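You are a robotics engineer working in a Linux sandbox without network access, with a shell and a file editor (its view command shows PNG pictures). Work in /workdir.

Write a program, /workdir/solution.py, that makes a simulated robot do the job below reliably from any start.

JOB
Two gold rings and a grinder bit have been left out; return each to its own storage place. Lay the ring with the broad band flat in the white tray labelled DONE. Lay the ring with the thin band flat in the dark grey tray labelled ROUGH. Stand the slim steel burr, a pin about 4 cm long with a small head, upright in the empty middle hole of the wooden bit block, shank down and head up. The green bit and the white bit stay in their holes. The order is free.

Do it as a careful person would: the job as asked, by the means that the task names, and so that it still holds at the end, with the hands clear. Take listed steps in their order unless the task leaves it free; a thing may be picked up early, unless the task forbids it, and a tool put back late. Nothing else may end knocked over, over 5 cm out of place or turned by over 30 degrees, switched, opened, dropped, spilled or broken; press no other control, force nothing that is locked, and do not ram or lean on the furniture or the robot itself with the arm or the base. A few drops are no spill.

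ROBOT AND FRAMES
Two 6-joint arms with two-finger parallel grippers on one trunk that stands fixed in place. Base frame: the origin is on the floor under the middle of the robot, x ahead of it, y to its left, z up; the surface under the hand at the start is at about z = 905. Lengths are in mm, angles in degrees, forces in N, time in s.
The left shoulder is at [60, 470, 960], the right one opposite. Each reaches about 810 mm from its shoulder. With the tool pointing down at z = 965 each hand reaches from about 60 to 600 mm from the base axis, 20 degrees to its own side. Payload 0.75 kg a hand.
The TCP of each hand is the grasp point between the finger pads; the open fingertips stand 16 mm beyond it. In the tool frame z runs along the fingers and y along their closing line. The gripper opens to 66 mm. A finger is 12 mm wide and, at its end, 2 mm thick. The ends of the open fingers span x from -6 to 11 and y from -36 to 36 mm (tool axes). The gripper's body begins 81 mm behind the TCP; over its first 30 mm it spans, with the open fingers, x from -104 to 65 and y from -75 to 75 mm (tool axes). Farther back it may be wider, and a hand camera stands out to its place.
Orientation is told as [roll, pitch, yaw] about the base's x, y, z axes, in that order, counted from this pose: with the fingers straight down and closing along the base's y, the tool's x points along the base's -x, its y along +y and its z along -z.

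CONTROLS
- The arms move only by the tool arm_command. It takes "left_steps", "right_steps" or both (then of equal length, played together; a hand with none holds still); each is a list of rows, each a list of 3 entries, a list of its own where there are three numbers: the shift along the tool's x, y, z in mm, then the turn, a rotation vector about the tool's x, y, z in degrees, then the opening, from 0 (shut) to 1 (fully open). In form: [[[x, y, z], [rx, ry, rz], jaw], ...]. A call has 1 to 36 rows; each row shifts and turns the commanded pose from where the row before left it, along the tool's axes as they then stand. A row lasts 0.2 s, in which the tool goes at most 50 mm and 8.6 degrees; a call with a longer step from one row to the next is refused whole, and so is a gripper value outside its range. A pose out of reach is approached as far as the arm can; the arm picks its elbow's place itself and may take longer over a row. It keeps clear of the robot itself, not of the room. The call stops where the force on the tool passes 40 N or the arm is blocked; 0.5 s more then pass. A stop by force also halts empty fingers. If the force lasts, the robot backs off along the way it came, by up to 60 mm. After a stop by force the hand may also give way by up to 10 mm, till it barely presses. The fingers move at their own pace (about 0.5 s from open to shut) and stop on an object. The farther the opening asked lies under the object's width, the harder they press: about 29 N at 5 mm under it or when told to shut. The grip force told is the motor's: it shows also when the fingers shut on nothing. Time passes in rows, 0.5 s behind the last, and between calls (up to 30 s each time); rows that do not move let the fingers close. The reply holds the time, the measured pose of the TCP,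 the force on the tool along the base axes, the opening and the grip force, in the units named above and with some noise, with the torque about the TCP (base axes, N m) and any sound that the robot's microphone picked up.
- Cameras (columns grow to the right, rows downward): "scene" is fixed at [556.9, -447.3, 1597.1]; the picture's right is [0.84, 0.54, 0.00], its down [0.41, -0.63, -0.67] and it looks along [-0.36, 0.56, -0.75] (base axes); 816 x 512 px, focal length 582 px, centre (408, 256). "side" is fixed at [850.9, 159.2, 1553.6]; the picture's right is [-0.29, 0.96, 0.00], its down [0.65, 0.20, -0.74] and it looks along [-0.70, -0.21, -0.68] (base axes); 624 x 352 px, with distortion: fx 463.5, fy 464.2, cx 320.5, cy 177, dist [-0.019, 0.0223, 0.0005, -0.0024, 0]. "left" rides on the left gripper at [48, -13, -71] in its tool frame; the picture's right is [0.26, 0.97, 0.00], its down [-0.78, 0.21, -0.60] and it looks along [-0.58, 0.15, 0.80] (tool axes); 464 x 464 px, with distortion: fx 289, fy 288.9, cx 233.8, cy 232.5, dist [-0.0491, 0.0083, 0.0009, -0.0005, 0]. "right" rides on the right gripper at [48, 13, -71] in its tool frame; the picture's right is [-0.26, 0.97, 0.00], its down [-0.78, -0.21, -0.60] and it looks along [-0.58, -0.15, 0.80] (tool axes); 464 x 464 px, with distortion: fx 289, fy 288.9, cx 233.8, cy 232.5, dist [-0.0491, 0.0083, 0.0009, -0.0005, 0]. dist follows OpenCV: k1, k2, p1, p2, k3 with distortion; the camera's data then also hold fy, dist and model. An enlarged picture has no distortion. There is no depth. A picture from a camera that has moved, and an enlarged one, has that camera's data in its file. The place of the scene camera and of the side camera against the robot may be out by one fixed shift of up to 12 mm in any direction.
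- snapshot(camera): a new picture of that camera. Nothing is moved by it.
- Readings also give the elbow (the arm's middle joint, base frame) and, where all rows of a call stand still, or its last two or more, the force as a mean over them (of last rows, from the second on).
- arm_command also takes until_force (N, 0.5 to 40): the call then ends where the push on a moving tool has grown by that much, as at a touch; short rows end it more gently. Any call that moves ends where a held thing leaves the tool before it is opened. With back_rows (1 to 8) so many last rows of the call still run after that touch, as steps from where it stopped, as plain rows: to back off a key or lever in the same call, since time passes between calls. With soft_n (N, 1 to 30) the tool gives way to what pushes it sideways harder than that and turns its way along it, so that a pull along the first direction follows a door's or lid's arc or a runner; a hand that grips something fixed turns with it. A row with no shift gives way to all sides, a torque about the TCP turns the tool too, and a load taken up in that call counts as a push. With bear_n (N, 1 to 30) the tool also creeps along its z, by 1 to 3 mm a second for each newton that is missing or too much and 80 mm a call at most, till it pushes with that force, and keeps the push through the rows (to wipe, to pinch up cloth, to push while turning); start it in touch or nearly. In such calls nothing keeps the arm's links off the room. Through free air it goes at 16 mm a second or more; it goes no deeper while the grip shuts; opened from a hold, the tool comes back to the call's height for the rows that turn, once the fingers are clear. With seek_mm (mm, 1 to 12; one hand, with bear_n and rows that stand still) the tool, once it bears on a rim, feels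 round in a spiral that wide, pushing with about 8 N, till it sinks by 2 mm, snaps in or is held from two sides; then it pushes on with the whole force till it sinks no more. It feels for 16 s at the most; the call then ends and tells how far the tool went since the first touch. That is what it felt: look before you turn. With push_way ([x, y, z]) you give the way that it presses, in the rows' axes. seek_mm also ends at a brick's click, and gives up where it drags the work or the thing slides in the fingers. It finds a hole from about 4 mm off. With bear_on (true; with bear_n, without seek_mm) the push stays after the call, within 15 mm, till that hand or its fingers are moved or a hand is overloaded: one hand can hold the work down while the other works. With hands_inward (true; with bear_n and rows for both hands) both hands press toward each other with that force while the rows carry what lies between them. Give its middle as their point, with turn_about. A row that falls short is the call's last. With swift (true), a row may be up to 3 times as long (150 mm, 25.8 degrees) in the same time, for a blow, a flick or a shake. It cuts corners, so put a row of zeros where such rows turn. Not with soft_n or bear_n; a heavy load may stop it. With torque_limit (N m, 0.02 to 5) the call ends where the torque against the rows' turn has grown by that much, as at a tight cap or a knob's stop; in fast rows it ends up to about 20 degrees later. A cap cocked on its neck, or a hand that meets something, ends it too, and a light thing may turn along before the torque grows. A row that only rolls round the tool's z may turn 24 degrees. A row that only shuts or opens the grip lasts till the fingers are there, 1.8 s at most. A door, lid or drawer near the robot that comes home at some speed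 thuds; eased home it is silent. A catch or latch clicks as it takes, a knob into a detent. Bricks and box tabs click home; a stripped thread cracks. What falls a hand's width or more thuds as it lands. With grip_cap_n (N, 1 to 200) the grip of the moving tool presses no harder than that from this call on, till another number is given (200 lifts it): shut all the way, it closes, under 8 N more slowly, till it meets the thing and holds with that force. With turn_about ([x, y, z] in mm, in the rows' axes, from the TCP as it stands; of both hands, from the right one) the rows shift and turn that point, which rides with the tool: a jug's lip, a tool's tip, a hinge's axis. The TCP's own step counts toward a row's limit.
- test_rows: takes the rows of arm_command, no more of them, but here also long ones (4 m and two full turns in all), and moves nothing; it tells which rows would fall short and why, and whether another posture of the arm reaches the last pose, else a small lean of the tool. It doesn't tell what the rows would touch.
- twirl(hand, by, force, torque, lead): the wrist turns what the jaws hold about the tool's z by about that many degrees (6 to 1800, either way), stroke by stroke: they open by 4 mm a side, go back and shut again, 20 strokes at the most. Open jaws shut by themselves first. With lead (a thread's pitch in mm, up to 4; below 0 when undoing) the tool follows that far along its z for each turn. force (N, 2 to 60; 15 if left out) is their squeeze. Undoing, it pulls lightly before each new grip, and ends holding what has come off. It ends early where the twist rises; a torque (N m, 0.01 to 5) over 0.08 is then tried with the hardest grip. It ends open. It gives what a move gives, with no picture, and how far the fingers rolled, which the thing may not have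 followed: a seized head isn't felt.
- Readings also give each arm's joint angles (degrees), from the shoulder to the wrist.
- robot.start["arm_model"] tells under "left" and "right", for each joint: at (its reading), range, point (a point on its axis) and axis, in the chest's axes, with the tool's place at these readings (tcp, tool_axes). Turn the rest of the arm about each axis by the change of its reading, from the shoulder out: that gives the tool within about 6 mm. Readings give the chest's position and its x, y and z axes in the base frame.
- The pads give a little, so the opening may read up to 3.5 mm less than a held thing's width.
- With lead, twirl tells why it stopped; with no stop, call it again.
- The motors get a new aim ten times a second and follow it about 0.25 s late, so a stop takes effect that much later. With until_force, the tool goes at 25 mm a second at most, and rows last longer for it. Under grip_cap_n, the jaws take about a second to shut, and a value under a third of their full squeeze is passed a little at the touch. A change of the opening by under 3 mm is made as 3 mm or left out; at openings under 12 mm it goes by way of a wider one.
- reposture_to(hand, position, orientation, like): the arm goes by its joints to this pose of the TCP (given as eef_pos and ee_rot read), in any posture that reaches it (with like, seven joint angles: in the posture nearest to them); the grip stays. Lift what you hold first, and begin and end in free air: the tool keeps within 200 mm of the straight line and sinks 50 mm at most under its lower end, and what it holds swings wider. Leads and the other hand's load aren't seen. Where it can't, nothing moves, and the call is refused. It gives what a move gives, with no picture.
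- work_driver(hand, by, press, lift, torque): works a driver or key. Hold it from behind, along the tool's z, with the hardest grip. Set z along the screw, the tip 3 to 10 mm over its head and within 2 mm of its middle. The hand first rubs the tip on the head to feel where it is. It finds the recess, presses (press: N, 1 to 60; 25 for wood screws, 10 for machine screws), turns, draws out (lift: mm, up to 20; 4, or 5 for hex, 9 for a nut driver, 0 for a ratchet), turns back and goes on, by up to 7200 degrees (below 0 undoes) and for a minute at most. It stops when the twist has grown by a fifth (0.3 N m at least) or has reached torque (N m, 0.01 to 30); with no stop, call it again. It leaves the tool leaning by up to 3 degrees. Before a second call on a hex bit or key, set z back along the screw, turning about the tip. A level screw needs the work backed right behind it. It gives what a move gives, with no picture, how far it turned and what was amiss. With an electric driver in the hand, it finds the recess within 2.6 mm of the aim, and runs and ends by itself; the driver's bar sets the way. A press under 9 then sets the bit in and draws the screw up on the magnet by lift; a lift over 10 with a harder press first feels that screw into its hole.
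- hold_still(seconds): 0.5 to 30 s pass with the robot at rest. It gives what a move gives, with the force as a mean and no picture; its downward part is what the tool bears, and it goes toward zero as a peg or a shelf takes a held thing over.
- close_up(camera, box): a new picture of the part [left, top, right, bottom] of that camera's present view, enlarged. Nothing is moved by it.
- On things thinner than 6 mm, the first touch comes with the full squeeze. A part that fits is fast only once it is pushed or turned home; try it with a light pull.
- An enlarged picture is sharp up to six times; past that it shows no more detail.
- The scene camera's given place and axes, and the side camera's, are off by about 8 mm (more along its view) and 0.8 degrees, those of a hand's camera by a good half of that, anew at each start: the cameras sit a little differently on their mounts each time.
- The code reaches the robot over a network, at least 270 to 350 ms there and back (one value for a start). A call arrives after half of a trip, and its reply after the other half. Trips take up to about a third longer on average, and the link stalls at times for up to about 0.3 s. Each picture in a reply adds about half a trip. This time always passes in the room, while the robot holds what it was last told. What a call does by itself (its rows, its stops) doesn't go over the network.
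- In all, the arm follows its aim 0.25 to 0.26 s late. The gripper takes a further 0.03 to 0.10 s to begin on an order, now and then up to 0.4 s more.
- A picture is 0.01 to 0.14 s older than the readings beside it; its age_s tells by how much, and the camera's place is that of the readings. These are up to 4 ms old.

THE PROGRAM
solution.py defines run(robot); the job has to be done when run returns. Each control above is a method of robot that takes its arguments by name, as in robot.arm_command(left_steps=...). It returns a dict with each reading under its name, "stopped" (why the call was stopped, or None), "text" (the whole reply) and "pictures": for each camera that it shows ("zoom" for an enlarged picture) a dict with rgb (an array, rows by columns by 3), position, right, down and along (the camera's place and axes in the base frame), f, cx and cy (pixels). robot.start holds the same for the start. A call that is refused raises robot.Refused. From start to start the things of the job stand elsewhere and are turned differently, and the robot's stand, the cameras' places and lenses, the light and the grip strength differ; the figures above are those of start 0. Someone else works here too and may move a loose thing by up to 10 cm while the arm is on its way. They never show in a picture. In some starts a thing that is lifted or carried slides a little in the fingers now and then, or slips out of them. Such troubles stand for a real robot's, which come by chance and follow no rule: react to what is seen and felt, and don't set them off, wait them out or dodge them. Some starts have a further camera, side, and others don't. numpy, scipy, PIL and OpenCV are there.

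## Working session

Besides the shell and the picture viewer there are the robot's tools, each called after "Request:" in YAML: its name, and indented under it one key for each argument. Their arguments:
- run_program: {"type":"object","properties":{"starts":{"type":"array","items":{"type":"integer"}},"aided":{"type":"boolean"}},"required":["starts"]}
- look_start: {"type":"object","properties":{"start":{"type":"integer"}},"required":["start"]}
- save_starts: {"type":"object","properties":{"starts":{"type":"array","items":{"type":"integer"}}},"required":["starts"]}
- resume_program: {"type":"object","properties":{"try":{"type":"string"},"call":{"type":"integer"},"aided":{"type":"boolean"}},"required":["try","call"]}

Start 0 reads:
clock: 0.0
left_eef_pos: [315.4, 162.2, 1101.2]
left_ee_rot: [0.5, 0.4, -0.1]
left_contact_force: [0.2, 0.0, 0.5]
left_wrist_torque: [-0.01, 0.04, 0.0]
left_opening: 65.9
left_gripper_force: 0.0
left_joint angles: [50.4, 9.3, 0.0, 70.2, 0.0, 101.2, 50.2]
left_elbow: [128.8, 387.0, 1245.9]
right_eef_pos: [263.8, -120.4, 1101.4]
right_ee_rot: [-0.5, 0.3, 0.1]
right_contact_force: [0.9, 0.7, 0.0]
right_wrist_torque: [0.07, -0.01, 0.0]
right_opening: 65.9
right_gripper_force: 0.0
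right_joint angles: [59.7, 10.3, 0.0, 68.7, 0.0, 101.6, 59.6]
right_elbow: [116.9, -373.1, 1243.9]
chest position: [-0.1, -0.0, 960.1]
chest axes: [[1.0, 0.0, 0.0], [0.0, 1.0, 0.0], [0.0, 0.0, 1.0]]
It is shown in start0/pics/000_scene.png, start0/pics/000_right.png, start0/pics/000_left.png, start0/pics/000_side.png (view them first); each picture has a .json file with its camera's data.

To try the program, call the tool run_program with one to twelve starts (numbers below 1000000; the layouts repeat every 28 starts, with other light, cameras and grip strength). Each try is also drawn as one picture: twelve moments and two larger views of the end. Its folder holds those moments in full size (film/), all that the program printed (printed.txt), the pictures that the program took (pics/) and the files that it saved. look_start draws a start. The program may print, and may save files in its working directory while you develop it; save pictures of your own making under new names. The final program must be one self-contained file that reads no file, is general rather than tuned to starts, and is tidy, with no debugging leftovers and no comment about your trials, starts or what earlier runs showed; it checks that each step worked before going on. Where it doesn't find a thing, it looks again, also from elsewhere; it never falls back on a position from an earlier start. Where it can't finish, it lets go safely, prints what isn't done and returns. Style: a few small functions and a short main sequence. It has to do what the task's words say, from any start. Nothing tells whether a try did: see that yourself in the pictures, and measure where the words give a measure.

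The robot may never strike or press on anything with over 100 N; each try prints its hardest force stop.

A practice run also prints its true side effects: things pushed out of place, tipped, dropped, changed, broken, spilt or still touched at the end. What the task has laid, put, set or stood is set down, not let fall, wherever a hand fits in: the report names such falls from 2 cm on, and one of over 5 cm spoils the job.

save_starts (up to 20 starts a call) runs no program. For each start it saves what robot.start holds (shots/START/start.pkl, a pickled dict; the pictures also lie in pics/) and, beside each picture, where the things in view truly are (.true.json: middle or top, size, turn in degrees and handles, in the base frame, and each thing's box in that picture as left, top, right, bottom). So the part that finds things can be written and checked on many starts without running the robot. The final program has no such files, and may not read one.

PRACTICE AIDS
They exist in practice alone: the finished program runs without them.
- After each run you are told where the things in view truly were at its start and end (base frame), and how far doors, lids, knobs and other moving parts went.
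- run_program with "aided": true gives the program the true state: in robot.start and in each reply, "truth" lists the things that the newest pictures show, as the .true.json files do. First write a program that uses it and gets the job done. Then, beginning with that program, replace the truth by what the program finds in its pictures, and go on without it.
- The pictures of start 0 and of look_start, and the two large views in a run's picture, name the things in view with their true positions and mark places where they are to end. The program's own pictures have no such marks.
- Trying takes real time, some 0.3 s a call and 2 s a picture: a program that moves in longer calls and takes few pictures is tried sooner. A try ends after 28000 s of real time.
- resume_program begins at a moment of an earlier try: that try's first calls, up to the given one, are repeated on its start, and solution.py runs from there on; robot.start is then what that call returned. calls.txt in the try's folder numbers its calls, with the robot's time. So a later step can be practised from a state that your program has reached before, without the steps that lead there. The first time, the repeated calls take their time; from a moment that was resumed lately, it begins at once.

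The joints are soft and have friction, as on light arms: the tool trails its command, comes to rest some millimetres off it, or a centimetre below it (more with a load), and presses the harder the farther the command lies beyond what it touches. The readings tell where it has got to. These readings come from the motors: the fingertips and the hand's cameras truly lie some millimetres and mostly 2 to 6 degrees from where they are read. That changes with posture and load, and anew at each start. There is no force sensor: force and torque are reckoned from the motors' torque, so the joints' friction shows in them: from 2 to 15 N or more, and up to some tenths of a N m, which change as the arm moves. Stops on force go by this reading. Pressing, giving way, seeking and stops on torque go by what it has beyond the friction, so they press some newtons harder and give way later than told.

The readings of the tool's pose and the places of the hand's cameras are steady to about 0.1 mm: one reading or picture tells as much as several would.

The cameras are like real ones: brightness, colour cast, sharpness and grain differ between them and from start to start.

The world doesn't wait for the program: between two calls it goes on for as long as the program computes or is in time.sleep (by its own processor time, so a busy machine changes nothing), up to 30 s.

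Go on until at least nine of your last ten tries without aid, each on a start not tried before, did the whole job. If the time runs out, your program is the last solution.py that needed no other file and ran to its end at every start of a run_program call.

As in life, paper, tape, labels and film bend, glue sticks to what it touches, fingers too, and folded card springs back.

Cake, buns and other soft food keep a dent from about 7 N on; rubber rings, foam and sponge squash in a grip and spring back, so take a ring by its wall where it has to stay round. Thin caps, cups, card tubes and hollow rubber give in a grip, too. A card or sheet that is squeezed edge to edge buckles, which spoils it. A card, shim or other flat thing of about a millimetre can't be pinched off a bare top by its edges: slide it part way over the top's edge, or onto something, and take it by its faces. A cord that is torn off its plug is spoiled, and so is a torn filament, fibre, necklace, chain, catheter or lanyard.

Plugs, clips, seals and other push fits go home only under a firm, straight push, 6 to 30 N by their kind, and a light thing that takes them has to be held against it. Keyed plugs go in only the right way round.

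```bash
cd /workdir; ls -laR . | head -50; cat start0/pics/*.json; nproc; python3 -V; pip list 2>/dev/null
```

```text
.:
total 16
drwxr-xr-x  4 agent agent 4096 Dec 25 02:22 .
drwxr-xr-x 22 root  root  4096 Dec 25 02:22 ..
drwxr-xr-x  2 agent agent 4096 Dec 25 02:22 pics
drwxr-xr-x  3 agent agent 4096 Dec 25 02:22 start0

./pics:
total 8
drwxr-xr-x 2 agent agent 4096 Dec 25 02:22 .
drwxr-xr-x 4 agent agent 4096 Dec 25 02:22 ..

./start0:
total 12
drwxr-xr-x 3 agent agent 4096 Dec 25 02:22 .
drwxr-xr-x 4 agent agent 4096 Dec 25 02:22 ..
drwxr-xr-x 2 agent agent 4096 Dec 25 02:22 pics

./start0/pics:
total 1500
drwxr-xr-x 2 agent agent   4096 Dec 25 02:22 .
drwxr-xr-x 3 agent agent   4096 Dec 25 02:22 ..
-rw-r--r-- 1 agent agent    274 Jan  1  1970 000_left.json
-rw-r--r-- 1 agent agent 292872 Jan  1  1970 000_left.png
-rw-r--r-- 1 agent agent    278 Jan  1  1970 000_right.json
-rw-r--r-- 1 agent agent 262711 Jan  1  1970 000_right.png
-rw-r--r-- 1 agent agent    196 Jan  1  1970 000_scene.json
-rw-r--r-- 1 agent agent 633200 Jan  1  1970 000_scene.png
-rw-r--r-- 1 agent agent    273 Jan  1  1970 000_side.json
-rw-r--r-- 1 agent agent 312401 Jan  1  1970 000_side.png
{"position": [267.3, 148.4, 1172.5], "right": [-0.2547, 0.967, 0.0106], "down": [0.7806, 0.1991, 0.5924], "along": [0.5707, 0.1592, -0.8056], "f": 289.0, "cx": 233.8, "cy": 232.5, "fy": 288.9, "dist": [-0.0491, 0.0083, 0.0009, -0.0005, 0], "model": "radial", "age_s": 0.037}{"position": [216.3, -108.0, 1172.6], "right": [0.2549, 0.9669, -0.0108], "down": [0.7794, -0.1988, 0.5943], "along": [0.5724, -0.1598, -0.8042], "f": 289.0, "cx": 233.8, "cy": 232.5, "fy": 288.9, "dist": [-0.0491, 0.0083, 0.0009, -0.0005, 0], "model": "radial", "age_s": 0.052}{"position": [556.9, -447.3, 1597.1], "right": [0.8385, 0.5449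, 0.0], "down": [0.4067, -0.6258, -0.6656], "along": [-0.3627, 0.5581, -0.7463], "f": 581.7, "cx": 408.0, "cy": 256.0, "age_s": 0.086}{"position": [850.9, 159.2, 1553.6], "right": [-0.2887, 0.9574, 0.0], "down": [0.6483, 0.1955, -0.7358], "along": [-0.7045, -0.2125, -0.6772], "f": 463.5, "cx": 320.5, "cy": 177.0, "fy": 464.2, "dist": [-0.019, 0.0223, 0.0005, -0.0024, 0], "model": "radial", "age_s": 0.08}2
Python 3.13.15
```

View /workdir/start0/pics/000_scene.png

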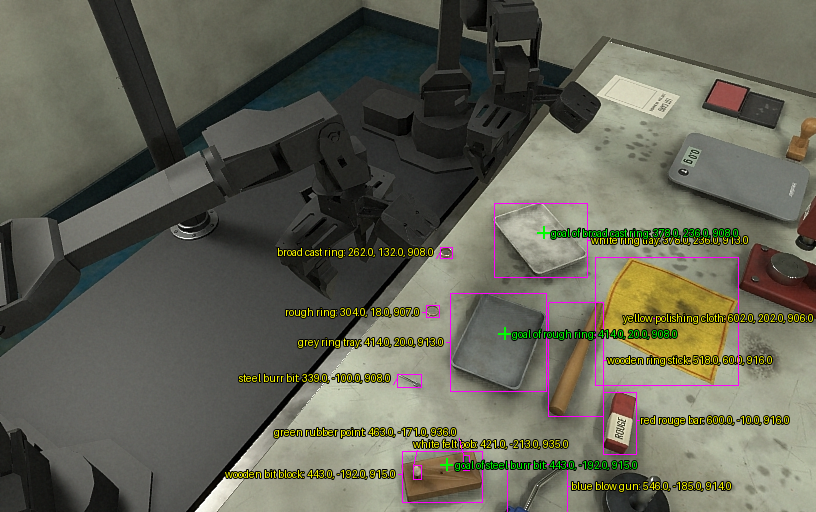

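View /workdir/start0/pics/000_right.png

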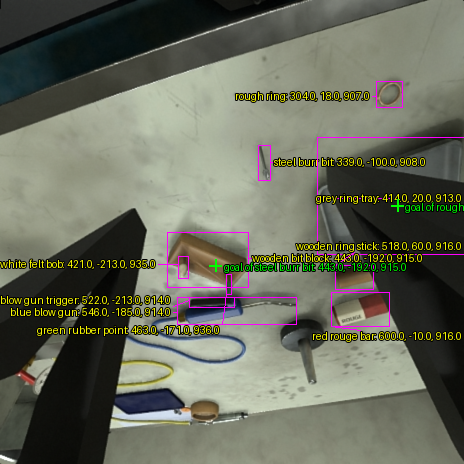

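View /workdir/start0/pics/000_left.png

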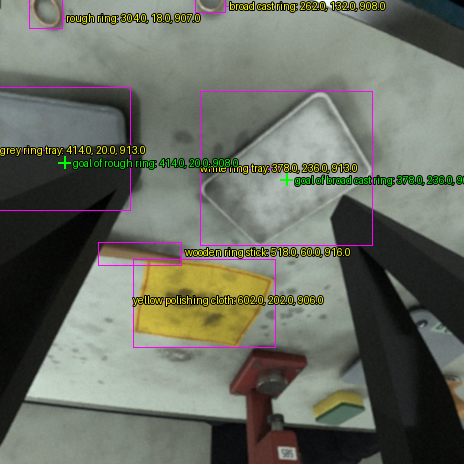

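View /workdir/start0/pics/000_side.png

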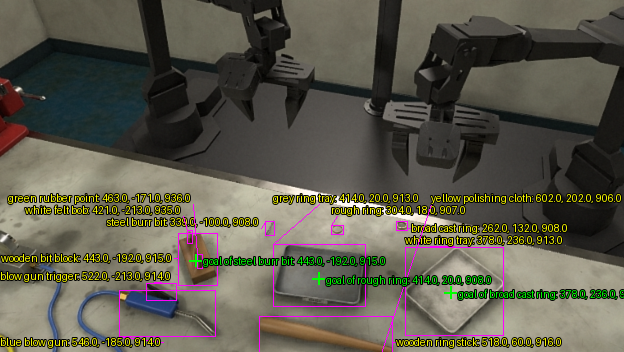

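Request:
save_starts:
  starts: [0,1,2,3,4,5,6,7,8,9,10,11,12,13,14,15,16,17,18,19]

```text
shots/0: start.pkl, pics/000_scene.true.json, pics/000_right.true.json, pics/000_left.true.json, pics/000_side.true.json
shots/1: start.pkl, pics/000_scene.true.json, pics/000_right.true.json, pics/000_left.true.json, pics/000_side.true.json
shots/2: start.pkl, pics/000_scene.true.json, pics/000_right.true.json, pics/000_left.true.json, pics/000_side.true.json
shots/3: start.pkl, pics/000_scene.true.json, pics/000_right.true.json, pics/000_left.true.json, pics/000_side.true.json
shots/4: start.pkl, pics/000_scene.true.json, pics/000_right.true.json, pics/000_left.true.json, pics/000_side.true.json
shots/5: start.pkl, pics/000_scene.true.json, pics/000_right.true.json, pics/000_left.true.json, pics/000_side.true.json
shots/6: start.pkl, pics/000_scene.true.json, pics/000_right.true.json, pics/000_left.true.json, pics/000_side.true.json
shots/7: start.pkl, pics/000_scene.true.json, pics/000_right.true.json, pics/000_left.true.json, pics/000_side.true.json
shots/8: start.pkl, pics/000_scene.true.json, pics/000_right.true.json, pics/000_left.true.json, pics/000_side.true.json
shots/9: start.pkl, pics/000_scene.true.json, pics/000_right.true.json, pics/000_left.true.json, pics/000_side.true.json
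shots/10: start.pkl, pics/000_scene.true.json, pics/000_right.true.json, pics/000_left.true.json, pics/000_side.true.json
shots/11: start.pkl, pics/000_scene.true.json, pics/000_right.true.json, pics/000_left.true.json, pics/000_side.true.json
shots/12: start.pkl, pics/000_scene.true.json, pics/000_right.true.json, pics/000_left.true.json, pics/000_side.true.json
shots/13: start.pkl, pics/000_scene.true.json, pics/000_right.true.json, pics/000_left.true.json, pics/000_side.true.json
shots/14: start.pkl, pics/000_scene.true.json, pics/000_right.true.json, pics/000_left.true.json, pics/000_side.true.json
shots/15: start.pkl, pics/000_scene.true.json, pics/000_right.true.json, pics/000_left.true.json, pics/000_side.true.json
shots/16: start.pkl, pics/000_scene.true.json, pics/000_right.true.json, pics/000_left.true.json, pics/000_side.true.json
shots/17: start.pkl, pics/000_scene.true.json, pics/000_right.true.json, pics/000_left.true.json, pics/000_side.true.json
shots/18: start.pkl, pics/000_scene.true.json, pics/000_right.true.json, pics/000_left.true.json, pics/000_side.true.json
shots/19: start.pkl, pics/000_scene.true.json, pics/000_right.true.json, pics/000_left.true.json, pics/000_side.true.json
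```

Request:
save_starts:
  starts: [20,21,22,23,24,25,26,27,28,29,30,31,32,33,34,35,36,37,38,39]

```text
shots/20: start.pkl, pics/000_scene.true.json, pics/000_right.true.json, pics/000_left.true.json, pics/000_side.true.json
shots/21: start.pkl, pics/000_scene.true.json, pics/000_right.true.json, pics/000_left.true.json, pics/000_side.true.json
shots/22: start.pkl, pics/000_scene.true.json, pics/000_right.true.json, pics/000_left.true.json, pics/000_side.true.json
shots/23: start.pkl, pics/000_scene.true.json, pics/000_right.true.json, pics/000_left.true.json, pics/000_side.true.json
shots/24: start.pkl, pics/000_scene.true.json, pics/000_right.true.json, pics/000_left.true.json, pics/000_side.true.json
shots/25: start.pkl, pics/000_scene.true.json, pics/000_right.true.json, pics/000_left.true.json, pics/000_side.true.json
shots/26: start.pkl, pics/000_scene.true.json, pics/000_right.true.json, pics/000_left.true.json, pics/000_side.true.json
shots/27: start.pkl, pics/000_scene.true.json, pics/000_right.true.json, pics/000_left.true.json, pics/000_side.true.json
shots/28: start.pkl, pics/000_scene.true.json, pics/000_right.true.json, pics/000_left.true.json, pics/000_side.true.json
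shots/29: start.pkl, pics/000_scene.true.json, pics/000_right.true.json, pics/000_left.true.json, pics/000_side.true.json
shots/30: start.pkl, pics/000_scene.true.json, pics/000_right.true.json, pics/000_left.true.json, pics/000_side.true.json
shots/31: start.pkl, pics/000_scene.true.json, pics/000_right.true.json, pics/000_left.true.json, pics/000_side.true.json
shots/32: start.pkl, pics/000_scene.true.json, pics/000_right.true.json, pics/000_left.true.json, pics/000_side.true.json
shots/33: start.pkl, pics/000_scene.true.json, pics/000_right.true.json, pics/000_left.true.json, pics/000_side.true.json
shots/34: start.pkl, pics/000_scene.true.json, pics/000_right.true.json, pics/000_left.true.json, pics/000_side.true.json
shots/35: start.pkl, pics/000_scene.true.json, pics/000_right.true.json, pics/000_left.true.json, pics/000_side.true.json
shots/36: start.pkl, pics/000_scene.true.json, pics/000_right.true.json, pics/000_left.true.json, pics/000_side.true.json
shots/37: start.pkl, pics/000_scene.true.json, pics/000_right.true.json, pics/000_left.true.json, pics/000_side.true.json
shots/38: start.pkl, pics/000_scene.true.json, pics/000_right.true.json, pics/000_left.true.json, pics/000_side.true.json
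shots/39: start.pkl, pics/000_scene.true.json, pics/000_right.true.json, pics/000_left.true.json, pics/000_side.true.json
```

```bash
cd /workdir; ls shots/0 shots/0/pics; cat shots/0/pics/000_scene.true.json; python3 -c "
import pickle
d=pickle.load(open('shots/0/start.pkl','rb'))
for k,v in d.items():
    if k=='pictures':
        for c,p in v.items(): print(c,{a:(b if a!='rgb' else b.shape) for a,b in p.items()})
    else: print(k,repr(v))
"; python3 -c "import cv2,scipy,numpy;print(cv2.__version__,scipy.__version__,numpy.__version__)"; python3 -c "import matplotlib"; free -g
```

```text
shots/0:
pics
start.pkl

shots/0/pics:
000_left.json
000_left.png
000_left.true.json
000_right.json
000_right.png
000_right.true.json
000_scene.json
000_scene.png
000_scene.true.json
000_side.json
000_side.png
000_side.true.json
{"time_s": 0.0, "things": [{"name": "broad cast ring", "centre": [262.0, 132.0, 908.0], "size": [21.0, 19.0, 6.0], "yaw": 68.0, "tilt": 0, "foot_top_z": [905.0, 911.0], "box": [440, 247, 452, 258]}, {"name": "white ring tray", "top": [378.0, 236.0, 908.0], "size": [116.0, 76.0], "yaw": -33.0}, {"name": "rough ring", "centre": [304.0, 18.0, 907.0], "size": [21.0, 19.0, 4.0], "yaw": -85.0, "tilt": 0, "foot_top_z": [905.0, 909.0], "box": [426, 305, 439, 317]}, {"name": "grey ring tray", "top": [414.0, 20.0, 908.0], "size": [116.0, 76.0], "yaw": -82.0}, {"name": "steel burr bit", "centre": [339.0, -100.0, 908.0], "size": [6.0, 6.0, 38.0], "yaw": 90.0, "tilt": 87, "foot_top_z": [903.0, 912.0], "box": [397, 374, 421, 387]}, {"name": "bit block middle hole", "top": [443.0, -192.0, 915.0], "size": [4.0, 4.0], "yaw": -136.0}, {"name": "white ring tray", "centre": [378.0, 236.0, 913.0], "size": [140.0, 100.0, 16.0], "yaw": -33.0, "tilt": 0, "foot_top_z": [905.0, 921.0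], "box": [494, 203, 587, 277]}, {"name": "white felt bob", "centre": [421.0, -213.0, 935.0], "size": [10.0, 10.0, 40.0], "yaw": -137.0, "tilt": 0, "foot_top_z": [915.0, 955.0], "box": [413, 465, 421, 479]}, {"name": "grey ring tray", "centre": [414.0, 20.0, 913.0], "size": [140.0, 100.0, 16.0], "yaw": -82.0, "tilt": 0, "foot_top_z": [905.0, 921.0], "box": [450, 293, 546, 391]}, {"name": "green rubber point", "centre": [463.0, -171.0, 936.0], "size": [6.0, 6.0, 41.0], "yaw": -136.0, "tilt": 4, "foot_top_z": [915.0, 956.0], "box": [463, 455, 469, 470]}, {"name": "wooden bit block", "centre": [443.0, -192.0, 915.0], "size": [90.0, 40.0, 20.0], "yaw": -136.0, "tilt": 0, "foot_top_z": [905.0, 925.0], "box": [402, 451, 482, 502]}, {"name": "wooden ring stick", "centre": [518.0, 60.0, 916.0], "size": [200.0, 22.0, 22.0], "yaw": 94.0, "tilt": 9, "foot_top_z": [903.0, 928.0], "box": [548, 302, 603, 416]}, {"name": "blow gun trigger", "centre": [522.0, -213.0, 914.0], "handles": [[518.0, -226.0, 914.0]], "moves": "turns", "axis": [0.0, 0.0, 1.0], "pivot": [528.0, -187.0, 914.0], "now": -0.0, "shut_open": [0.0, 14.0]}, {"name": "yellow polishing cloth", "centre": [602.0, 202.0, 906.0], "corners": [[519.0, 283.0, 908.0], [522.0, 117.0, 906.0], [690.0, 118.0, 906.0], [686.0, 285.0, 907.0]], "top_z": 908.0, "own_corners": [[690.0, 118.0, 906.0], [686.0, 285.0, 907.0], [519.0, 283.0, 908.0], [522.0, 117.0, 906.0]], "lies_open": 1.0, "box": [595, 257, 738, 385]}, {"name": "blue blow gun", "centre": [546.0, -185.0, 914.0], "size": [174.0, 41.0, 18.0], "yaw": 90.0, "tilt": 0, "foot_top_z": [905.0, 923.0], "box": [507, 464, 567, 512]}, {"name": "red rouge bar", "centre": [600.0, -10.0, 916.0], "size": [75.0, 26.0, 22.0], "yaw": 100.0, "tilt": 0, "foot_top_z": [905.0, 927.0], "box": [603,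 392, 636, 454]}]}stopped None
text 'clock: 0.0\nleft_eef_pos: [315.4, 162.2, 1101.2]\nleft_ee_rot: [0.5, 0.4, -0.1]\nleft_contact_force: [0.2, 0.0, 0.5]\nleft_wrist_torque: [-0.01, 0.04, 0.0]\nleft_opening: 65.9\nleft_gripper_force: 0.0\nleft_joint angles: [50.4, 9.3, 0.0, 70.2, 0.0, 101.2, 50.2]\nleft_elbow: [128.8, 387.0, 1245.9]\nright_eef_pos: [263.8, -120.4, 1101.4]\nright_ee_rot: [-0.5, 0.3, 0.1]\nright_contact_force: [0.9, 0.7, 0.0]\nright_wrist_torque: [0.07, -0.01, 0.0]\nright_opening: 65.9\nright_gripper_force: 0.0\nright_joint angles: [59.7, 10.3, 0.0, 68.7, 0.0, 101.6, 59.6]\nright_elbow: [116.9, -373.1, 1243.9]\nchest position: [-0.1, -0.0, 960.1]\nchest axes: [[1.0, 0.0, 0.0], [0.0, 1.0, 0.0], [0.0, 0.0, 1.0]]'
clock 0.0
left_eef_pos [315.4, 162.2, 1101.2]
left_ee_rot [0.5, 0.4, -0.1]
left_contact_force [0.2, 0.0, 0.5]
left_wrist_torque [-0.01, 0.04, 0.0]
left_opening 65.9
left_gripper_force 0.0
left_joint angles [50.4, 9.3, 0.0, 70.2, 0.0, 101.2, 50.2]
left_elbow [128.8, 387.0, 1245.9]
right_eef_pos [263.8, -120.4, 1101.4]
right_ee_rot [-0.5, 0.3, 0.1]
right_contact_force [0.9, 0.7, 0.0]
right_wrist_torque [0.07, -0.01, 0.0]
right_opening 65.9
right_gripper_force 0.0
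right_joint angles [59.7, 10.3, 0.0, 68.7, 0.0, 101.6, 59.6]
right_elbow [116.9, -373.1, 1243.9]
chest position [-0.1, -0.0, 960.1]
chest axes [[1.0, 0.0, 0.0], [0.0, 1.0, 0.0], [0.0, 0.0, 1.0]]
scene {'position': array([ 556.9, -447.3, 1597.1]), 'right': array([0.8385, 0.5449, 0.    ]), 'down': array([ 0.4067, -0.6258, -0.6656]), 'along': array([-0.3627,  0.5581, -0.7463]), 'f': 581.7, 'cx': 408.0, 'cy': 256.0, 'age_s': 0.086, 'rgb': (512, 816, 3)}
right {'position': array([ 216.3, -108. , 1172.6]), 'right': array([ 0.2549,  0.9669, -0.0108]), 'down': array([ 0.7794, -0.1988,  0.5943]), 'along': array([ 0.5724, -0.1598, -0.8042]), 'f': 289.0, 'cx': 233.8, 'cy': 232.5, 'fy': 288.9, 'dist': array([-0.0491,  0.0083,  0.0009, -0.0005,  0.    ]), 'model': 'radial', 'age_s': 0.052, 'rgb': (464, 464, 3)}
left {'position': array([ 267.3,  148.4, 1172.5]), 'right': array([-0.2547,  0.967 ,  0.0106]), 'down': array([0.7806, 0.1991, 0.5924]), 'along': array([ 0.5707,  0.1592, -0.8056]), 'f': 289.0, 'cx': 233.8, 'cy': 232.5, 'fy': 288.9, 'dist': array([-0.0491,  0.0083,  0.0009, -0.0005,  0.    ]), 'model': 'radial', 'age_s': 0.037, 'rgb': (464, 464, 3)}
side {'position': array([ 850.9,  159.2, 1553.6]), 'right': array([-0.2887,  0.9574,  0.    ]), 'down': array([ 0.6483,  0.1955, -0.7358]), 'along': array([-0.7045, -0.2125, -0.6772]), 'f': 463.5, 'cx': 320.5, 'cy': 177.0, 'fy': 464.2, 'dist': array([-0.019 ,  0.0223,  0.0005, -0.0024,  0.    ]), 'model': 'radial', 'age_s': 0.08, 'rgb': (352, 624, 3)}
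arm_model {'left': {'at': [50.36, 9.33, 0.0, 70.17, 0.0, 101.18, 50.23], 'range': [[-175.0, 175.0], [-104.0, 70.0], [0.0, 0.0], [2.0, 178.0], [-175.0, 175.0], [-105.0, 126.0], [-175.0, 175.0]], 'point': [[60.0, 470.0, -48.0], [60.0, 470.0, 0.0], [60.0, 470.0, 0.0], [128.5, 387.3, 286.4], [254.0, 235.9, 322.8], [316.7, 160.2, 341.0], [315.9, 161.1, 236.3]], 'axis': [[0.0, 0.0, -1.0], [0.77, 0.638, 0.0], [0.0, 0.0, 0.0], [0.77, 0.638, 0.0], [-0.6273, 0.7572, -0.1822], [0.77, 0.638, 0.0], [0.0077, -0.0092, 0.9999]], 'slides': [False, False, False, False, False, False, False], 'tcp': [315.3, 162.0, 141.3], 'tool_axes': [[-1.0, 0.0014, 0.0069], [0.0015, 1.0, 0.0092], [-0.0069, 0.0092, -0.9999]]}, 'right': {'at': [59.75, 10.34, 0.0, 68.74, 0.01, 101.56, 59.64], 'range': [[-175.0, 175.0], [-104.0, 70.0], [0.0, 0.0], [2.0, 178.0], [-175.0, 175.0], [-105.0, 126.0], [-175.0, 175.0]], 'point': [[60.0, -470.0, -48.1], [60.0, -470.0, 0.0], [60.0, -470.0, 0.0], [116.6, -372.9, 284.4], [215.6, -203.3, 322.4], [265.0, -118.5, 341.3], [264.4, -119.5, 236.6]], 'axis': [[0.0, 0.0, 1.0], [-0.8638, 0.5038, 0.0], [0.0, 0.0, 0.0], [-0.8638, 0.5038, 0.0], [0.4947, 0.8481, 0.1896], [-0.8638, 0.5038, 0.0002], [-0.0058, -0.0094, -0.9999]], 'slides': [False, False, False, False, False, False, False], 'tcp': [264.0, -120.3, 141.6], 'tool_axes': [[-1.0, -0.001, 0.005], [-0.001, 1.0, -0.0094], [-0.005, -0.0094, -0.9999]]}}
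4.12.0 1.16.1 2.3.5
               total        used        free      shared  buff/cache   available
Mem:               3           0           3           0           0           3
Swap:              0           0           0Traceback (most recent call last):
  File "<string>", line 1, in <module>
    import matplotlib
ModuleNotFoundError: No module named 'matplotlib'
```

```bash
cd /workdir; mkdir -p dev out; cat > dev/summ.py <<'E'
import pickle,json,glob
for s in range(40):
    d=pickle.load(open(f'shots/{s}/start.pkl','rb'))
    T={}
    for f in glob.glob(f'shots/{s}/pics/*.true.json'):
        for t in json.load(open(f))['things']:
            if 'centre' in t or t['name'] not in T: T[t['name']]=t
    def g(n):
        t=T.get(n)
        if not t: return n+' ?'
        c=t.get('centre',t.get('top'))
        return f"({c[0]:.0f},{c[1]:.0f},{c[2]:.0f},y{t['yaw']:.0f})"
    print(s,'side' in d,'B',g('broad cast ring'),'R',g('rough ring'),'bur',g('steel burr bit'),'blk',g('wooden bit block'),'W',g('white ring tray'),'G',g('grey ring tray'))
    print('    ',[T[n]['size'] for n in ['broad cast ring','rough ring','steel burr bit','wooden bit block','white ring tray','bit block middle hole'] if n in T], d['left_eef_pos'],d['right_eef_pos'],d['chest position'], d['scene']['position'], d['scene']['rgb'].shape, d['left']['rgb'].shape,d['left']['f'])
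E
python3 dev/summ.py
```

```text
0 False B (262,132,908,y68) R (304,18,907,y-85) bur (339,-100,908,y90) blk (443,-192,915,y-136) W (378,236,913,y-33) G (414,20,913,y-82)Traceback (most recent call last):
  File "/workdir/dev/summ.py", line 14, in <module>
    print('    ',[T[n]['size'] for n in ['broad cast ring','rough ring','steel burr bit','wooden bit block','white ring tray','bit block middle hole'] if n in T], d['left_eef_pos'],d['right_eef_pos'],d['chest position'], d['scene']['position'], d['scene']['rgb'].shape, d['left']['rgb'].shape,d['left']['f'])
                                                                                                                                                                                                                             ~^^^^^^^^^
KeyError: 'scene'
```

```bash
cd /workdir; cat > dev/mont.py <<'E'
import sys,cv2,numpy as np
def mont(ims,cols,out,scale=1,labels=None):
    ims=[cv2.imread(i) if isinstance(i,str) else i for i in ims]
    ims=[cv2.resize(i,None,fx=scale,fy=scale,interpolation=cv2.INTER_AREA if scale<1 else cv2.INTER_CUBIC) for i in ims]
    h=max(i.shape[0] for i in ims);w=max(i.shape[1] for i in ims)
    rows=(len(ims)+cols-1)//cols
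    M=np.zeros((rows*h,cols*w,3),np.uint8)
    for k,i in enumerate(ims):
        if i.ndim==2: i=cv2.cvtColor(i,cv2.COLOR_GRAY2BGR)
        y,x=k//cols*h,k%cols*w
        M[y:y+i.shape[0],x:x+i.shape[1]]=i
        if labels: cv2.putText(M,str(labels[k]),(x+3,y+14),0,0.5,(0,255,255),1)
    cv2.imwrite(out,M)
if __name__=='__main__':
    import os
    mont(sys.argv[4:],int(sys.argv[2]),sys.argv[1],float(sys.argv[3]),[os.path.basename(a)[:-4] for a in sys.argv[4:]])
E
python3 dev/mont.py out/m1.png 2 1 shots/{1,2,3,4,5,6}/pics/000_scene.png;  python3 dev/mont.py out/m2.png 4 1 shots/{1,2,3,4,5,6}/pics/000_{right,left}.png
```

```text
(no output)
```

```bash
cd /workdir; sed -i "s/'side' in d,/'side' in d['pictures'],/; s/d\['scene'\]/d['pictures']['scene']/g; s/d\['left'\]/d['pictures']['left']/g" dev/summ.py; python3 dev/summ.py
```

```text
0 True B (262,132,908,y68) R (304,18,907,y-85) bur (339,-100,908,y90) blk (443,-192,915,y-136) W (378,236,913,y-33) G (414,20,913,y-82)
     [[21.0, 19.0, 6.0], [21.0, 19.0, 4.0], [6.0, 6.0, 38.0], [90.0, 40.0, 20.0], [140.0, 100.0, 16.0], [4.0, 4.0]] [315.4, 162.2, 1101.2] [263.8, -120.4, 1101.4] [-0.1, -0.0, 960.1] [ 556.9 -447.3 1597.1] (512, 816, 3) (464, 464, 3) 289.0
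1 True B (233,83,908,y-42) R (271,9,907,y-3) bur (339,-100,908,y90) blk (343,-234,915,y-113) W (419,315,913,y101) G (440,0,913,y90)
     [[21.0, 19.0, 6.0], [21.0, 19.0, 4.0], [6.0, 6.0, 38.0], [90.0, 40.0, 20.0], [140.0, 100.0, 16.0], [4.0, 4.0]] [272.5, 100.9, 1101.1] [267.6, -112.4, 1100.7] [-0.1, -0.1, 960.0] [ 488.6 -551.6 1526.4] (512, 816, 3) (464, 464, 3) 289.0
2 True B (287,134,908,y-30) R (289,19,907,y-142) bur (389,-150,908,y90) blk (501,-272,915,y-170) W (487,205,913,y-76) G (424,-54,913,y31)
     [[21.0, 19.0, 6.0], [21.0, 19.0, 4.0], [6.0, 6.0, 38.0], [90.0, 40.0, 20.0], [140.0, 100.0, 16.0], [4.0, 4.0]] [269.1, 109.4, 1100.7] [265.2, -117.5, 1101.2] [0.2, -0.0, 959.9] [ 782.    71.3 1715.7] (512, 816, 3) (464, 464, 3) 289.0
3 True B (277,172,908,y135) R (293,95,907,y-40) bur (339,-50,908,y90) blk (443,-194,915,y-20) W (394,268,913,y50) G (402,56,913,y-70)
     [[21.0, 19.0, 6.0], [21.0, 19.0, 4.0], [6.0, 6.0, 38.0], [90.0, 40.0, 20.0], [140.0, 100.0, 16.0], [4.0, 4.0]] [298.2, 191.4, 1101.4] [287.2, -42.8, 1099.3] [-0.1, -0.0, 960.2] [-192.1  417.7 1616.1] (512, 816, 3) (464, 464, 3) 289.0
4 True B (348,95,908,y-103) R (336,-53,907,y-91) bur (389,-100,908,y90) blk (366,-191,915,y107) W (352,249,913,y132) G (432,7,913,y2)
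     [[21.0, 19.0, 6.0], [21.0, 19.0, 4.0], [6.0, 6.0, 38.0], [90.0, 40.0, 20.0], [140.0, 100.0, 16.0], [4.0, 4.0]] [272.6, 99.8, 1100.6] [267.2, -113.7, 1101.5] [-0.1, -0.1, 960.0] [ 837.7  177.1 1584.7] (512, 816, 3) (464, 464, 3) 289.0
5 True B (271,76,908,y84) R (239,-37,907,y-100) bur (339,-150,908,y90) blk (285,-253,915,y123) W (402,178,913,y20) G (364,-43,913,y-81)
     [[21.0, 19.0, 6.0], [21.0, 19.0, 4.0], [6.0, 6.0, 38.0], [90.0, 40.0, 20.0], [140.0, 100.0, 16.0], [4.0, 4.0]] [281.4, 71.8, 1100.2] [262.3, -124.0, 1100.6] [-0.0, -0.1, 960.0] [-133.4 -309.9 1659.9] (512, 816, 3) (464, 464, 3) 289.0
6 True B (342,54,908,y-52) R (320,6,907,y119) bur (339,-50,908,y90) blk (452,-168,915,y142) W (354,338,913,y-147) G (440,50,913,y90)
     [[21.0, 19.0, 6.0], [21.0, 19.0, 4.0], [6.0, 6.0, 38.0], [90.0, 40.0, 20.0], [140.0, 100.0, 16.0], [4.0, 4.0]] [261.8, 125.0, 1100.8] [280.7, -72.9, 1100.7] [0.1, 0.1, 960.0] [ 905.7  149.6 1556. ] (512, 816, 3) (464, 464, 3) 289.0
7 True B (274,124,908,y-82) R (364,-15,907,y-164) bur (339,-100,908,y90) blk (314,-254,915,y33) W (403,293,913,y138) G (440,0,913,y90)
     [[21.0, 19.0, 6.0], [21.0, 19.0, 4.0], [6.0, 6.0, 38.0], [90.0, 40.0, 20.0], [140.0, 100.0, 16.0], [4.0, 4.0]] [260.8, 126.9, 1101.4] [280.2, -76.4, 1100.9] [0.0, -0.1, 960.0] [ 623.5  338.  1734.3] (512, 816, 3) (464, 464, 3) 289.0
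8 True B (254,128,908,y66) R (299,10,907,y64) bur (339,-150,908,y90) blk (435,-250,915,y-5) W (412,274,913,y86) G (411,-31,913,y-90)
     [[21.0, 19.0, 6.0], [21.0, 19.0, 4.0], [6.0, 6.0, 38.0], [90.0, 40.0, 20.0], [140.0, 100.0, 16.0], [4.0, 4.0]] [264.9, 119.4, 1101.6] [268.6, -110.4, 1101.6] [-0.2, 0.0, 959.9] [ 829.   405.7 1505.5] (512, 816, 3) (464, 464, 3) 289.0
9 True B (271,143,908,y139) R (283,11,907,y174) bur (339,-50,908,y90) blk (414,-149,915,y-76) W (393,359,913,y-97) G (401,149,913,y148)
     [[21.0, 19.0, 6.0], [21.0, 19.0, 4.0], [6.0, 6.0, 38.0], [90.0, 40.0, 20.0], [140.0, 100.0, 16.0], [4.0, 4.0]] [290.9, 202.8, 1124.0] [287.0, -42.9, 1099.4] [0.0, -0.2, 960.1] [ 569.1 -654.7 1868. ] (512, 816, 3) (464, 464, 3) 289.0
10 True B (292,137,908,y7) R (321,15,907,y98) bur (339,-100,908,y90) blk (308,-213,915,y73) W (426,277,913,y29) G (402,11,913,y76)
     [[21.0, 19.0, 6.0], [21.0, 19.0, 4.0], [6.0, 6.0, 38.0], [90.0, 40.0, 20.0], [140.0, 100.0, 16.0], [4.0, 4.0]] [309.3, 173.7, 1101.2] [275.5, -89.3, 1100.5] [0.1, 0.1, 960.1] [ 697.4 -402.4 1572.7] (512, 816, 3) (464, 464, 3) 289.0
11 True B (435,101,908,y-15) R (293,84,907,y-54) bur (339,-100,908,y90) blk (446,-287,915,y91) W (380,277,913,y-44) G (398,-4,913,y94)
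     [[21.0, 19.0, 6.0], [21.0, 19.0, 4.0], [6.0, 6.0, 38.0], [90.0, 40.0, 20.0], [140.0, 100.0, 16.0], [4.0, 4.0]] [267.2, 113.8, 1101.2] [267.5, -111.3, 1101.0] [0.1, -0.1, 960.0] [ 793.6 -203.3 1664. ] (512, 816, 3) (464, 464, 3) 289.0
12 True B (334,140,908,y99) R (336,-18,907,y33) bur (339,-100,908,y90) blk (366,-235,915,y-29) W (340,271,913,y2) G (440,0,913,y90)
     [[21.0, 19.0, 6.0], [21.0, 19.0, 4.0], [6.0, 6.0, 38.0], [90.0, 40.0, 20.0], [140.0, 100.0, 16.0], [4.0, 4.0]] [307.7, 176.1, 1101.7] [265.2, -117.7, 1101.0] [0.1, -0.0, 960.2] [ 733.8 -137.5 1676.1] (512, 816, 3) (464, 464, 3) 289.0
13 True B (323,107,908,y80) R (272,-48,907,y133) bur (339,-100,908,y90) blk (395,-288,915,y-41) W (394,267,913,y153) G (391,2,913,y-85)
     [[21.0, 19.0, 6.0], [21.0, 19.0, 4.0], [6.0, 6.0, 38.0], [90.0, 40.0, 20.0], [140.0, 100.0, 16.0], [4.0, 4.0]] [279.4, 80.9, 1099.9] [260.1, -129.3, 1101.3] [0.1, -0.0, 960.1] [ 738.4 -144.4 1695.1] (512, 816, 3) (464, 464, 3) 289.0
14 True B (304,95,908,y-17) R (299,51,907,y-94) bur (339,-100,908,y90) blk (362,-241,915,y169) W (348,253,913,y-113) G (440,0,913,y90)
     [[21.0, 19.0, 6.0], [21.0, 19.0, 4.0], [6.0, 6.0, 38.0], [90.0, 40.0, 20.0], [140.0, 100.0, 16.0], [4.0, 4.0]] [308.7, 174.5, 1101.8] [273.2, -99.5, 1125.3] [-0.1, 0.0, 959.9] [-141.2  407.9 1617.9] (512, 816, 3) (464, 464, 3) 289.0
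15 True B (245,136,908,y37) R (231,41,907,y-134) bur (339,-150,908,y90) blk (396,-266,915,y-177) W (356,177,913,y41) G (361,-5,913,y-55)
     [[21.0, 19.0, 6.0], [21.0, 19.0, 4.0], [6.0, 6.0, 38.0], [90.0, 40.0, 20.0], [140.0, 100.0, 16.0], [4.0, 4.0]] [264.2, 121.3, 1100.7] [305.1, -180.6, 1102.3] [0.0, -0.1, 959.8] [ 654.2  398.8 1575.9] (512, 816, 3) (464, 464, 3) 289.0
16 True B (232,188,908,y24) R (305,71,907,y-60) bur (339,-100,908,y90) blk (412,-184,915,y-104) W (373,153,913,y-88) G (400,-12,913,y-178)
     [[21.0, 19.0, 6.0], [21.0, 19.0, 4.0], [6.0, 6.0, 38.0], [90.0, 40.0, 20.0], [140.0, 100.0, 16.0], [4.0, 4.0]] [315.3, 162.8, 1100.8] [281.0, -73.0, 1100.3] [-0.2, -0.3, 960.0] [ 619.4 -386.2 1570.6] (512, 816, 3) (464, 464, 3) 289.0
17 True B (303,95,908,y-120) R (247,-1,907,y-111) bur (339,-100,908,y90) blk (412,-195,915,y149) W (341,275,913,y176) G (418,57,913,y-97)
     [[21.0, 19.0, 6.0], [21.0, 19.0, 4.0], [6.0, 6.0, 38.0], [90.0, 40.0, 20.0], [140.0, 100.0, 16.0], [4.0, 4.0]] [312.1, 168.4, 1101.4] [267.0, -114.0, 1101.3] [-0.1, 0.0, 960.0] [ 903.9  129.4 1459. ] (512, 816, 3) (464, 464, 3) 289.0
18 True B (283,177,908,y-172) R (323,0,907,y-171) bur (339,-50,908,y90) blk (412,-240,915,y-59) W (379,300,913,y0) G (440,50,913,y90)
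     [[21.0, 19.0, 6.0], [21.0, 19.0, 4.0], [6.0, 6.0, 38.0], [90.0, 40.0, 20.0], [140.0, 100.0, 16.0], [4.0, 4.0]] [310.4, 171.9, 1101.0] [283.3, -62.2, 1100.5] [-0.1, -0.1, 960.0] [ 745.2  275.9 1644.2] (512, 816, 3) (464, 464, 3) 289.0
19 True B (264,71,908,y50) R (286,-13,907,y-45) bur (339,-100,908,y90) blk (424,-252,915,y-91) W (415,244,913,y-81) G (407,-18,913,y-173)
     [[21.0, 19.0, 6.0], [21.0, 19.0, 4.0], [6.0, 6.0, 38.0], [90.0, 40.0, 20.0], [140.0, 100.0, 16.0], [4.0, 4.0]] [266.5, 115.9, 1101.6] [307.1, -176.6, 1100.9] [0.1, -0.1, 959.8] [ 673.9  330.3 1678.8] (512, 816, 3) (464, 464, 3) 289.0
20 True B (313,169,908,y75) R (330,21,907,y22) bur (389,-50,908,y90) blk (408,-138,915,y118) W (425,340,913,y-58) G (461,84,913,y0)
     [[21.0, 19.0, 6.0], [21.0, 19.0, 4.0], [6.0, 6.0, 38.0], [90.0, 40.0, 20.0], [140.0, 100.0, 16.0], [4.0, 4.0]] [298.6, 191.9, 1147.9] [283.5, -64.0, 1121.4] [-0.1, -0.1, 959.9] [ 897.3 -102.1 1511.9] (512, 816, 3) (464, 464, 3) 289.0
21 True B (357,114,908,y63) R (309,-63,907,y-166) bur (389,-150,908,y90) blk (513,-332,915,y-129) W (449,196,913,y177) G (431,-37,913,y137)
     [[21.0, 19.0, 6.0], [21.0, 19.0, 4.0], [6.0, 6.0, 38.0], [90.0, 40.0, 20.0], [140.0, 100.0, 16.0], [4.0, 4.0]] [281.0, 72.1, 1100.4] [260.9, -127.2, 1136.1] [-0.0, 0.0, 960.0] [ 974.2 -155.4 1526.7] (512, 816, 3) (464, 464, 3) 289.0
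22 True B (281,279,908,y-155) R (303,71,907,y60) bur (339,-50,908,y90) blk (350,-212,915,y-74) W (401,339,913,y0) G (440,50,913,y90)
     [[21.0, 19.0, 6.0], [21.0, 19.0, 4.0], [6.0, 6.0, 38.0], [90.0, 40.0, 20.0], [140.0, 100.0, 16.0], [4.0, 4.0]] [318.8, 271.2, 1102.1] [288.3, -37.2, 1099.8] [0.0, 0.1, 959.7] [ 681.7  617.1 1463.4] (512, 816, 3) (464, 464, 3) 289.0
23 True B (316,227,908,y122) R (252,54,907,y-12) bur (339,-50,908,y90) blk (430,-209,915,y87) W (417,336,913,y5) G (399,75,913,y91)
     [[21.0, 19.0, 6.0], [21.0, 19.0, 4.0], [6.0, 6.0, 38.0], [90.0, 40.0, 20.0], [140.0, 100.0, 16.0], [4.0, 4.0]] [294.6, 197.6, 1137.9] [286.7, -43.0, 1099.9] [-0.1, -0.1, 959.9] [ 809.    68.4 1648.5] (512, 816, 3) (464, 464, 3) 289.0
24 True B (305,89,908,y-13) R (393,31,907,y79) bur (389,-50,908,y90) blk (496,-103,915,y-99) W (418,236,913,y-127) G (462,49,913,y-85)
     [[21.0, 19.0, 6.0], [21.0, 19.0, 4.0], [6.0, 6.0, 38.0], [90.0, 40.0, 20.0], [140.0, 100.0, 16.0], [4.0, 4.0]] [264.6, 120.1, 1100.9] [279.9, -76.8, 1100.2] [0.0, 0.0, 960.1] [ 600.4  655.5 1471.7] (512, 816, 3) (464, 464, 3) 289.0
25 True B (339,75,908,y-76) R (291,-23,907,y-66) bur (339,-100,908,y90) blk (355,-279,915,y21) W (322,284,913,y30) G (436,-28,913,y90)
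     [[21.0, 19.0, 6.0], [21.0, 19.0, 4.0], [6.0, 6.0, 38.0], [90.0, 40.0, 20.0], [140.0, 100.0, 16.0], [4.0, 4.0]] [275.7, 91.1, 1101.1] [267.5, -112.6, 1100.7] [0.0, 0.1, 960.1] [ 700.5 -166.3 1706.3] (512, 816, 3) (464, 464, 3) 289.0
26 True B (319,65,908,y109) R (232,25,907,y-83) bur (339,-100,908,y90) blk (310,-219,915,y107) W (292,224,913,y-29) G (411,1,913,y-82)
     [[21.0, 19.0, 6.0], [21.0, 19.0, 4.0], [6.0, 6.0, 38.0], [90.0, 40.0, 20.0], [140.0, 100.0, 16.0], [4.0, 4.0]] [274.8, 93.4, 1100.3] [272.4, -99.5, 1100.6] [0.1, 0.1, 960.0] [ 849.3 -279.7 1919.1] (512, 816, 3) (464, 464, 3) 289.0
27 True B (297,163,908,y-171) R (386,124,907,y98) bur (339,-100,908,y90) blk (376,-265,915,y-28) W (394,271,913,y40) G (411,-16,913,y-177)
     [[21.0, 19.0, 6.0], [21.0, 19.0, 4.0], [6.0, 6.0, 38.0], [90.0, 40.0, 20.0], [140.0, 100.0, 16.0], [4.0, 4.0]] [268.7, 110.3, 1101.1] [282.1, -67.5, 1100.6] [-0.0, 0.1, 960.1] [ 700.5 -152.3 1704. ] (512, 816, 3) (464, 464, 3) 289.0
28 True B (262,132,908,y68) R (304,18,907,y-85) bur (339,-100,908,y90) blk (443,-192,915,y-136) W (378,236,913,y-33) G (414,20,913,y-82)
     [[21.0, 19.0, 6.0], [21.0, 19.0, 4.0], [6.0, 6.0, 38.0], [90.0, 40.0, 20.0], [140.0, 100.0, 16.0], [4.0, 4.0]] [263.5, 121.5, 1101.4] [280.2, -76.5, 1100.7] [-0.1, 0.1, 959.9] [ 602.3  333.8 1710.5] (512, 816, 3) (464, 464, 3) 289.0
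29 True B (233,83,908,y-42) R (271,9,907,y-3) bur (339,-100,908,y90) blk (343,-234,915,y-113) W (419,315,913,y101) G (440,0,913,y90)
     [[21.0, 19.0, 6.0], [21.0, 19.0, 4.0], [6.0, 6.0, 38.0], [90.0, 40.0, 20.0], [140.0, 100.0, 16.0], [4.0, 4.0]] [264.5, 119.9, 1101.5] [263.2, -122.6, 1131.0] [0.0, 0.0, 959.9] [ 825.3   57.  1623.1] (512, 816, 3) (464, 464, 3) 289.0
30 True B (287,134,908,y-30) R (289,19,907,y-142) bur (389,-150,908,y90) blk (501,-272,915,y-170) W (487,205,913,y-76) G (424,-54,913,y31)
     [[21.0, 19.0, 6.0], [21.0, 19.0, 4.0], [6.0, 6.0, 38.0], [90.0, 40.0, 20.0], [140.0, 100.0, 16.0], [4.0, 4.0]] [279.8, 79.3, 1100.2] [265.1, -116.9, 1101.3] [-0.1, 0.0, 960.1] [ 731.9  342.1 1661.7] (512, 816, 3) (464, 464, 3) 289.0
31 True B (277,172,908,y135) R (293,96,907,y-40) bur (339,-50,908,y90) blk (443,-194,915,y-20) W (394,268,913,y50) G (402,56,913,y-70)
     [[21.0, 19.0, 6.0], [21.0, 19.0, 4.0], [6.0, 6.0, 38.0], [90.0, 40.0, 20.0], [140.0, 100.0, 16.0], [4.0, 4.0]] [300.0, 188.5, 1101.3] [279.1, -79.6, 1100.1] [-0.1, -0.0, 960.1] [ 903.   -19.1 1500. ] (512, 816, 3) (464, 464, 3) 289.0
32 True B (348,95,908,y-103) R (336,-53,907,y-91) bur (389,-100,908,y90) blk (366,-191,915,y107) W (352,249,913,y132) G (432,7,913,y2)
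     [[21.0, 19.0, 6.0], [21.0, 19.0, 4.0], [6.0, 6.0, 38.0], [90.0, 40.0, 20.0], [140.0, 100.0, 16.0], [4.0, 4.0]] [270.3, 105.4, 1100.6] [268.3, -110.8, 1101.6] [0.1, 0.0, 959.9] [1182.4 -126.6 1701.7] (512, 816, 3) (464, 464, 3) 289.0
33 True B (271,76,908,y84) R (239,-37,907,y-100) bur (339,-150,908,y90) blk (285,-253,915,y123) W (402,178,913,y20) G (364,-43,913,y-81)
     [[21.0, 19.0, 6.0], [21.0, 19.0, 4.0], [6.0, 6.0, 38.0], [90.0, 40.0, 20.0], [140.0, 100.0, 16.0], [4.0, 4.0]] [285.4, 53.4, 1100.4] [290.0, -203.9, 1138.3] [0.1, -0.1, 959.9] [ 851.4  253.6 1944. ] (512, 816, 3) (464, 464, 3) 289.0
34 True B (342,54,908,y-52) R (320,6,907,y119) bur (339,-50,908,y90) blk (452,-168,915,y142) W (354,338,913,y-147) G (440,50,913,y90)
     [[21.0, 19.0, 6.0], [21.0, 19.0, 4.0], [6.0, 6.0, 38.0], [90.0, 40.0, 20.0], [140.0, 100.0, 16.0], [4.0, 4.0]] [298.5, 190.5, 1101.2] [276.3, -87.3, 1100.8] [0.1, -0.0, 960.1] [ 681.4  392.6 1694.3] (512, 816, 3) (464, 464, 3) 289.0
35 True B (274,124,908,y-82) R (364,-15,907,y-164) bur (339,-100,908,y90) blk (314,-254,915,y33) W (403,293,913,y138) G (440,0,913,y90)
     [[21.0, 19.0, 6.0], [21.0, 19.0, 4.0], [6.0, 6.0, 38.0], [90.0, 40.0, 20.0], [140.0, 100.0, 16.0], [4.0, 4.0]] [260.9, 126.3, 1101.7] [269.5, -107.9, 1101.4] [-0.2, -0.0, 959.9] [1078.5 -353.1 1781.5] (512, 816, 3) (464, 464, 3) 289.0
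36 True B (254,128,908,y66) R (299,10,907,y64) bur (339,-150,908,y90) blk (435,-250,915,y-5) W (412,274,913,y86) G (411,-31,913,y-90)
     [[21.0, 19.0, 6.0], [21.0, 19.0, 4.0], [6.0, 6.0, 38.0], [90.0, 40.0, 20.0], [140.0, 100.0, 16.0], [4.0, 4.0]] [266.1, 116.2, 1101.1] [314.6, -163.5, 1101.7] [-0.1, -0.0, 960.1] [ 905.6  191.6 1520. ] (512, 816, 3) (464, 464, 3) 289.0
37 True B (271,143,908,y139) R (283,11,907,y174) bur (339,-50,908,y90) blk (414,-149,915,y-76) W (393,359,913,y-97) G (401,149,913,y148)
     [[21.0, 19.0, 6.0], [21.0, 19.0, 4.0], [6.0, 6.0, 38.0], [90.0, 40.0, 20.0], [140.0, 100.0, 16.0], [4.0, 4.0]] [305.4, 180.1, 1101.4] [287.4, -41.8, 1099.4] [-0.1, 0.1, 960.1] [ 772.4  161.1 1673.4] (512, 816, 3) (464, 464, 3) 289.0
38 True B (292,137,908,y7) R (321,15,907,y98) bur (339,-100,908,y90) blk (308,-213,915,y73) W (426,277,913,y29) G (402,11,913,y76)
     [[21.0, 19.0, 6.0], [21.0, 19.0, 4.0], [6.0, 6.0, 38.0], [90.0, 40.0, 20.0], [140.0, 100.0, 16.0], [4.0, 4.0]] [310.3, 171.8, 1100.8] [276.0, -88.1, 1100.5] [0.0, 0.2, 959.9] [ 805.  -218.  1602.7] (512, 816, 3) (464, 464, 3) 289.0
39 True B (435,101,908,y-15) R (293,84,907,y-54) bur (339,-100,908,y90) blk (446,-287,915,y91) W (380,277,908,y-44) G (398,-4,913,y94)
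     [[21.0, 19.0, 6.0], [21.0, 19.0, 4.0], [6.0, 6.0, 38.0], [90.0, 40.0, 20.0], [116.0, 76.0], [4.0, 4.0]] [320.2, 727.1, 1089.4] [261.9, -123.7, 1101.1] [0.1, -0.1, 959.9] [1052.7   51.7 1632.7] (512, 816, 3) (464, 464, 3) 289.0
```

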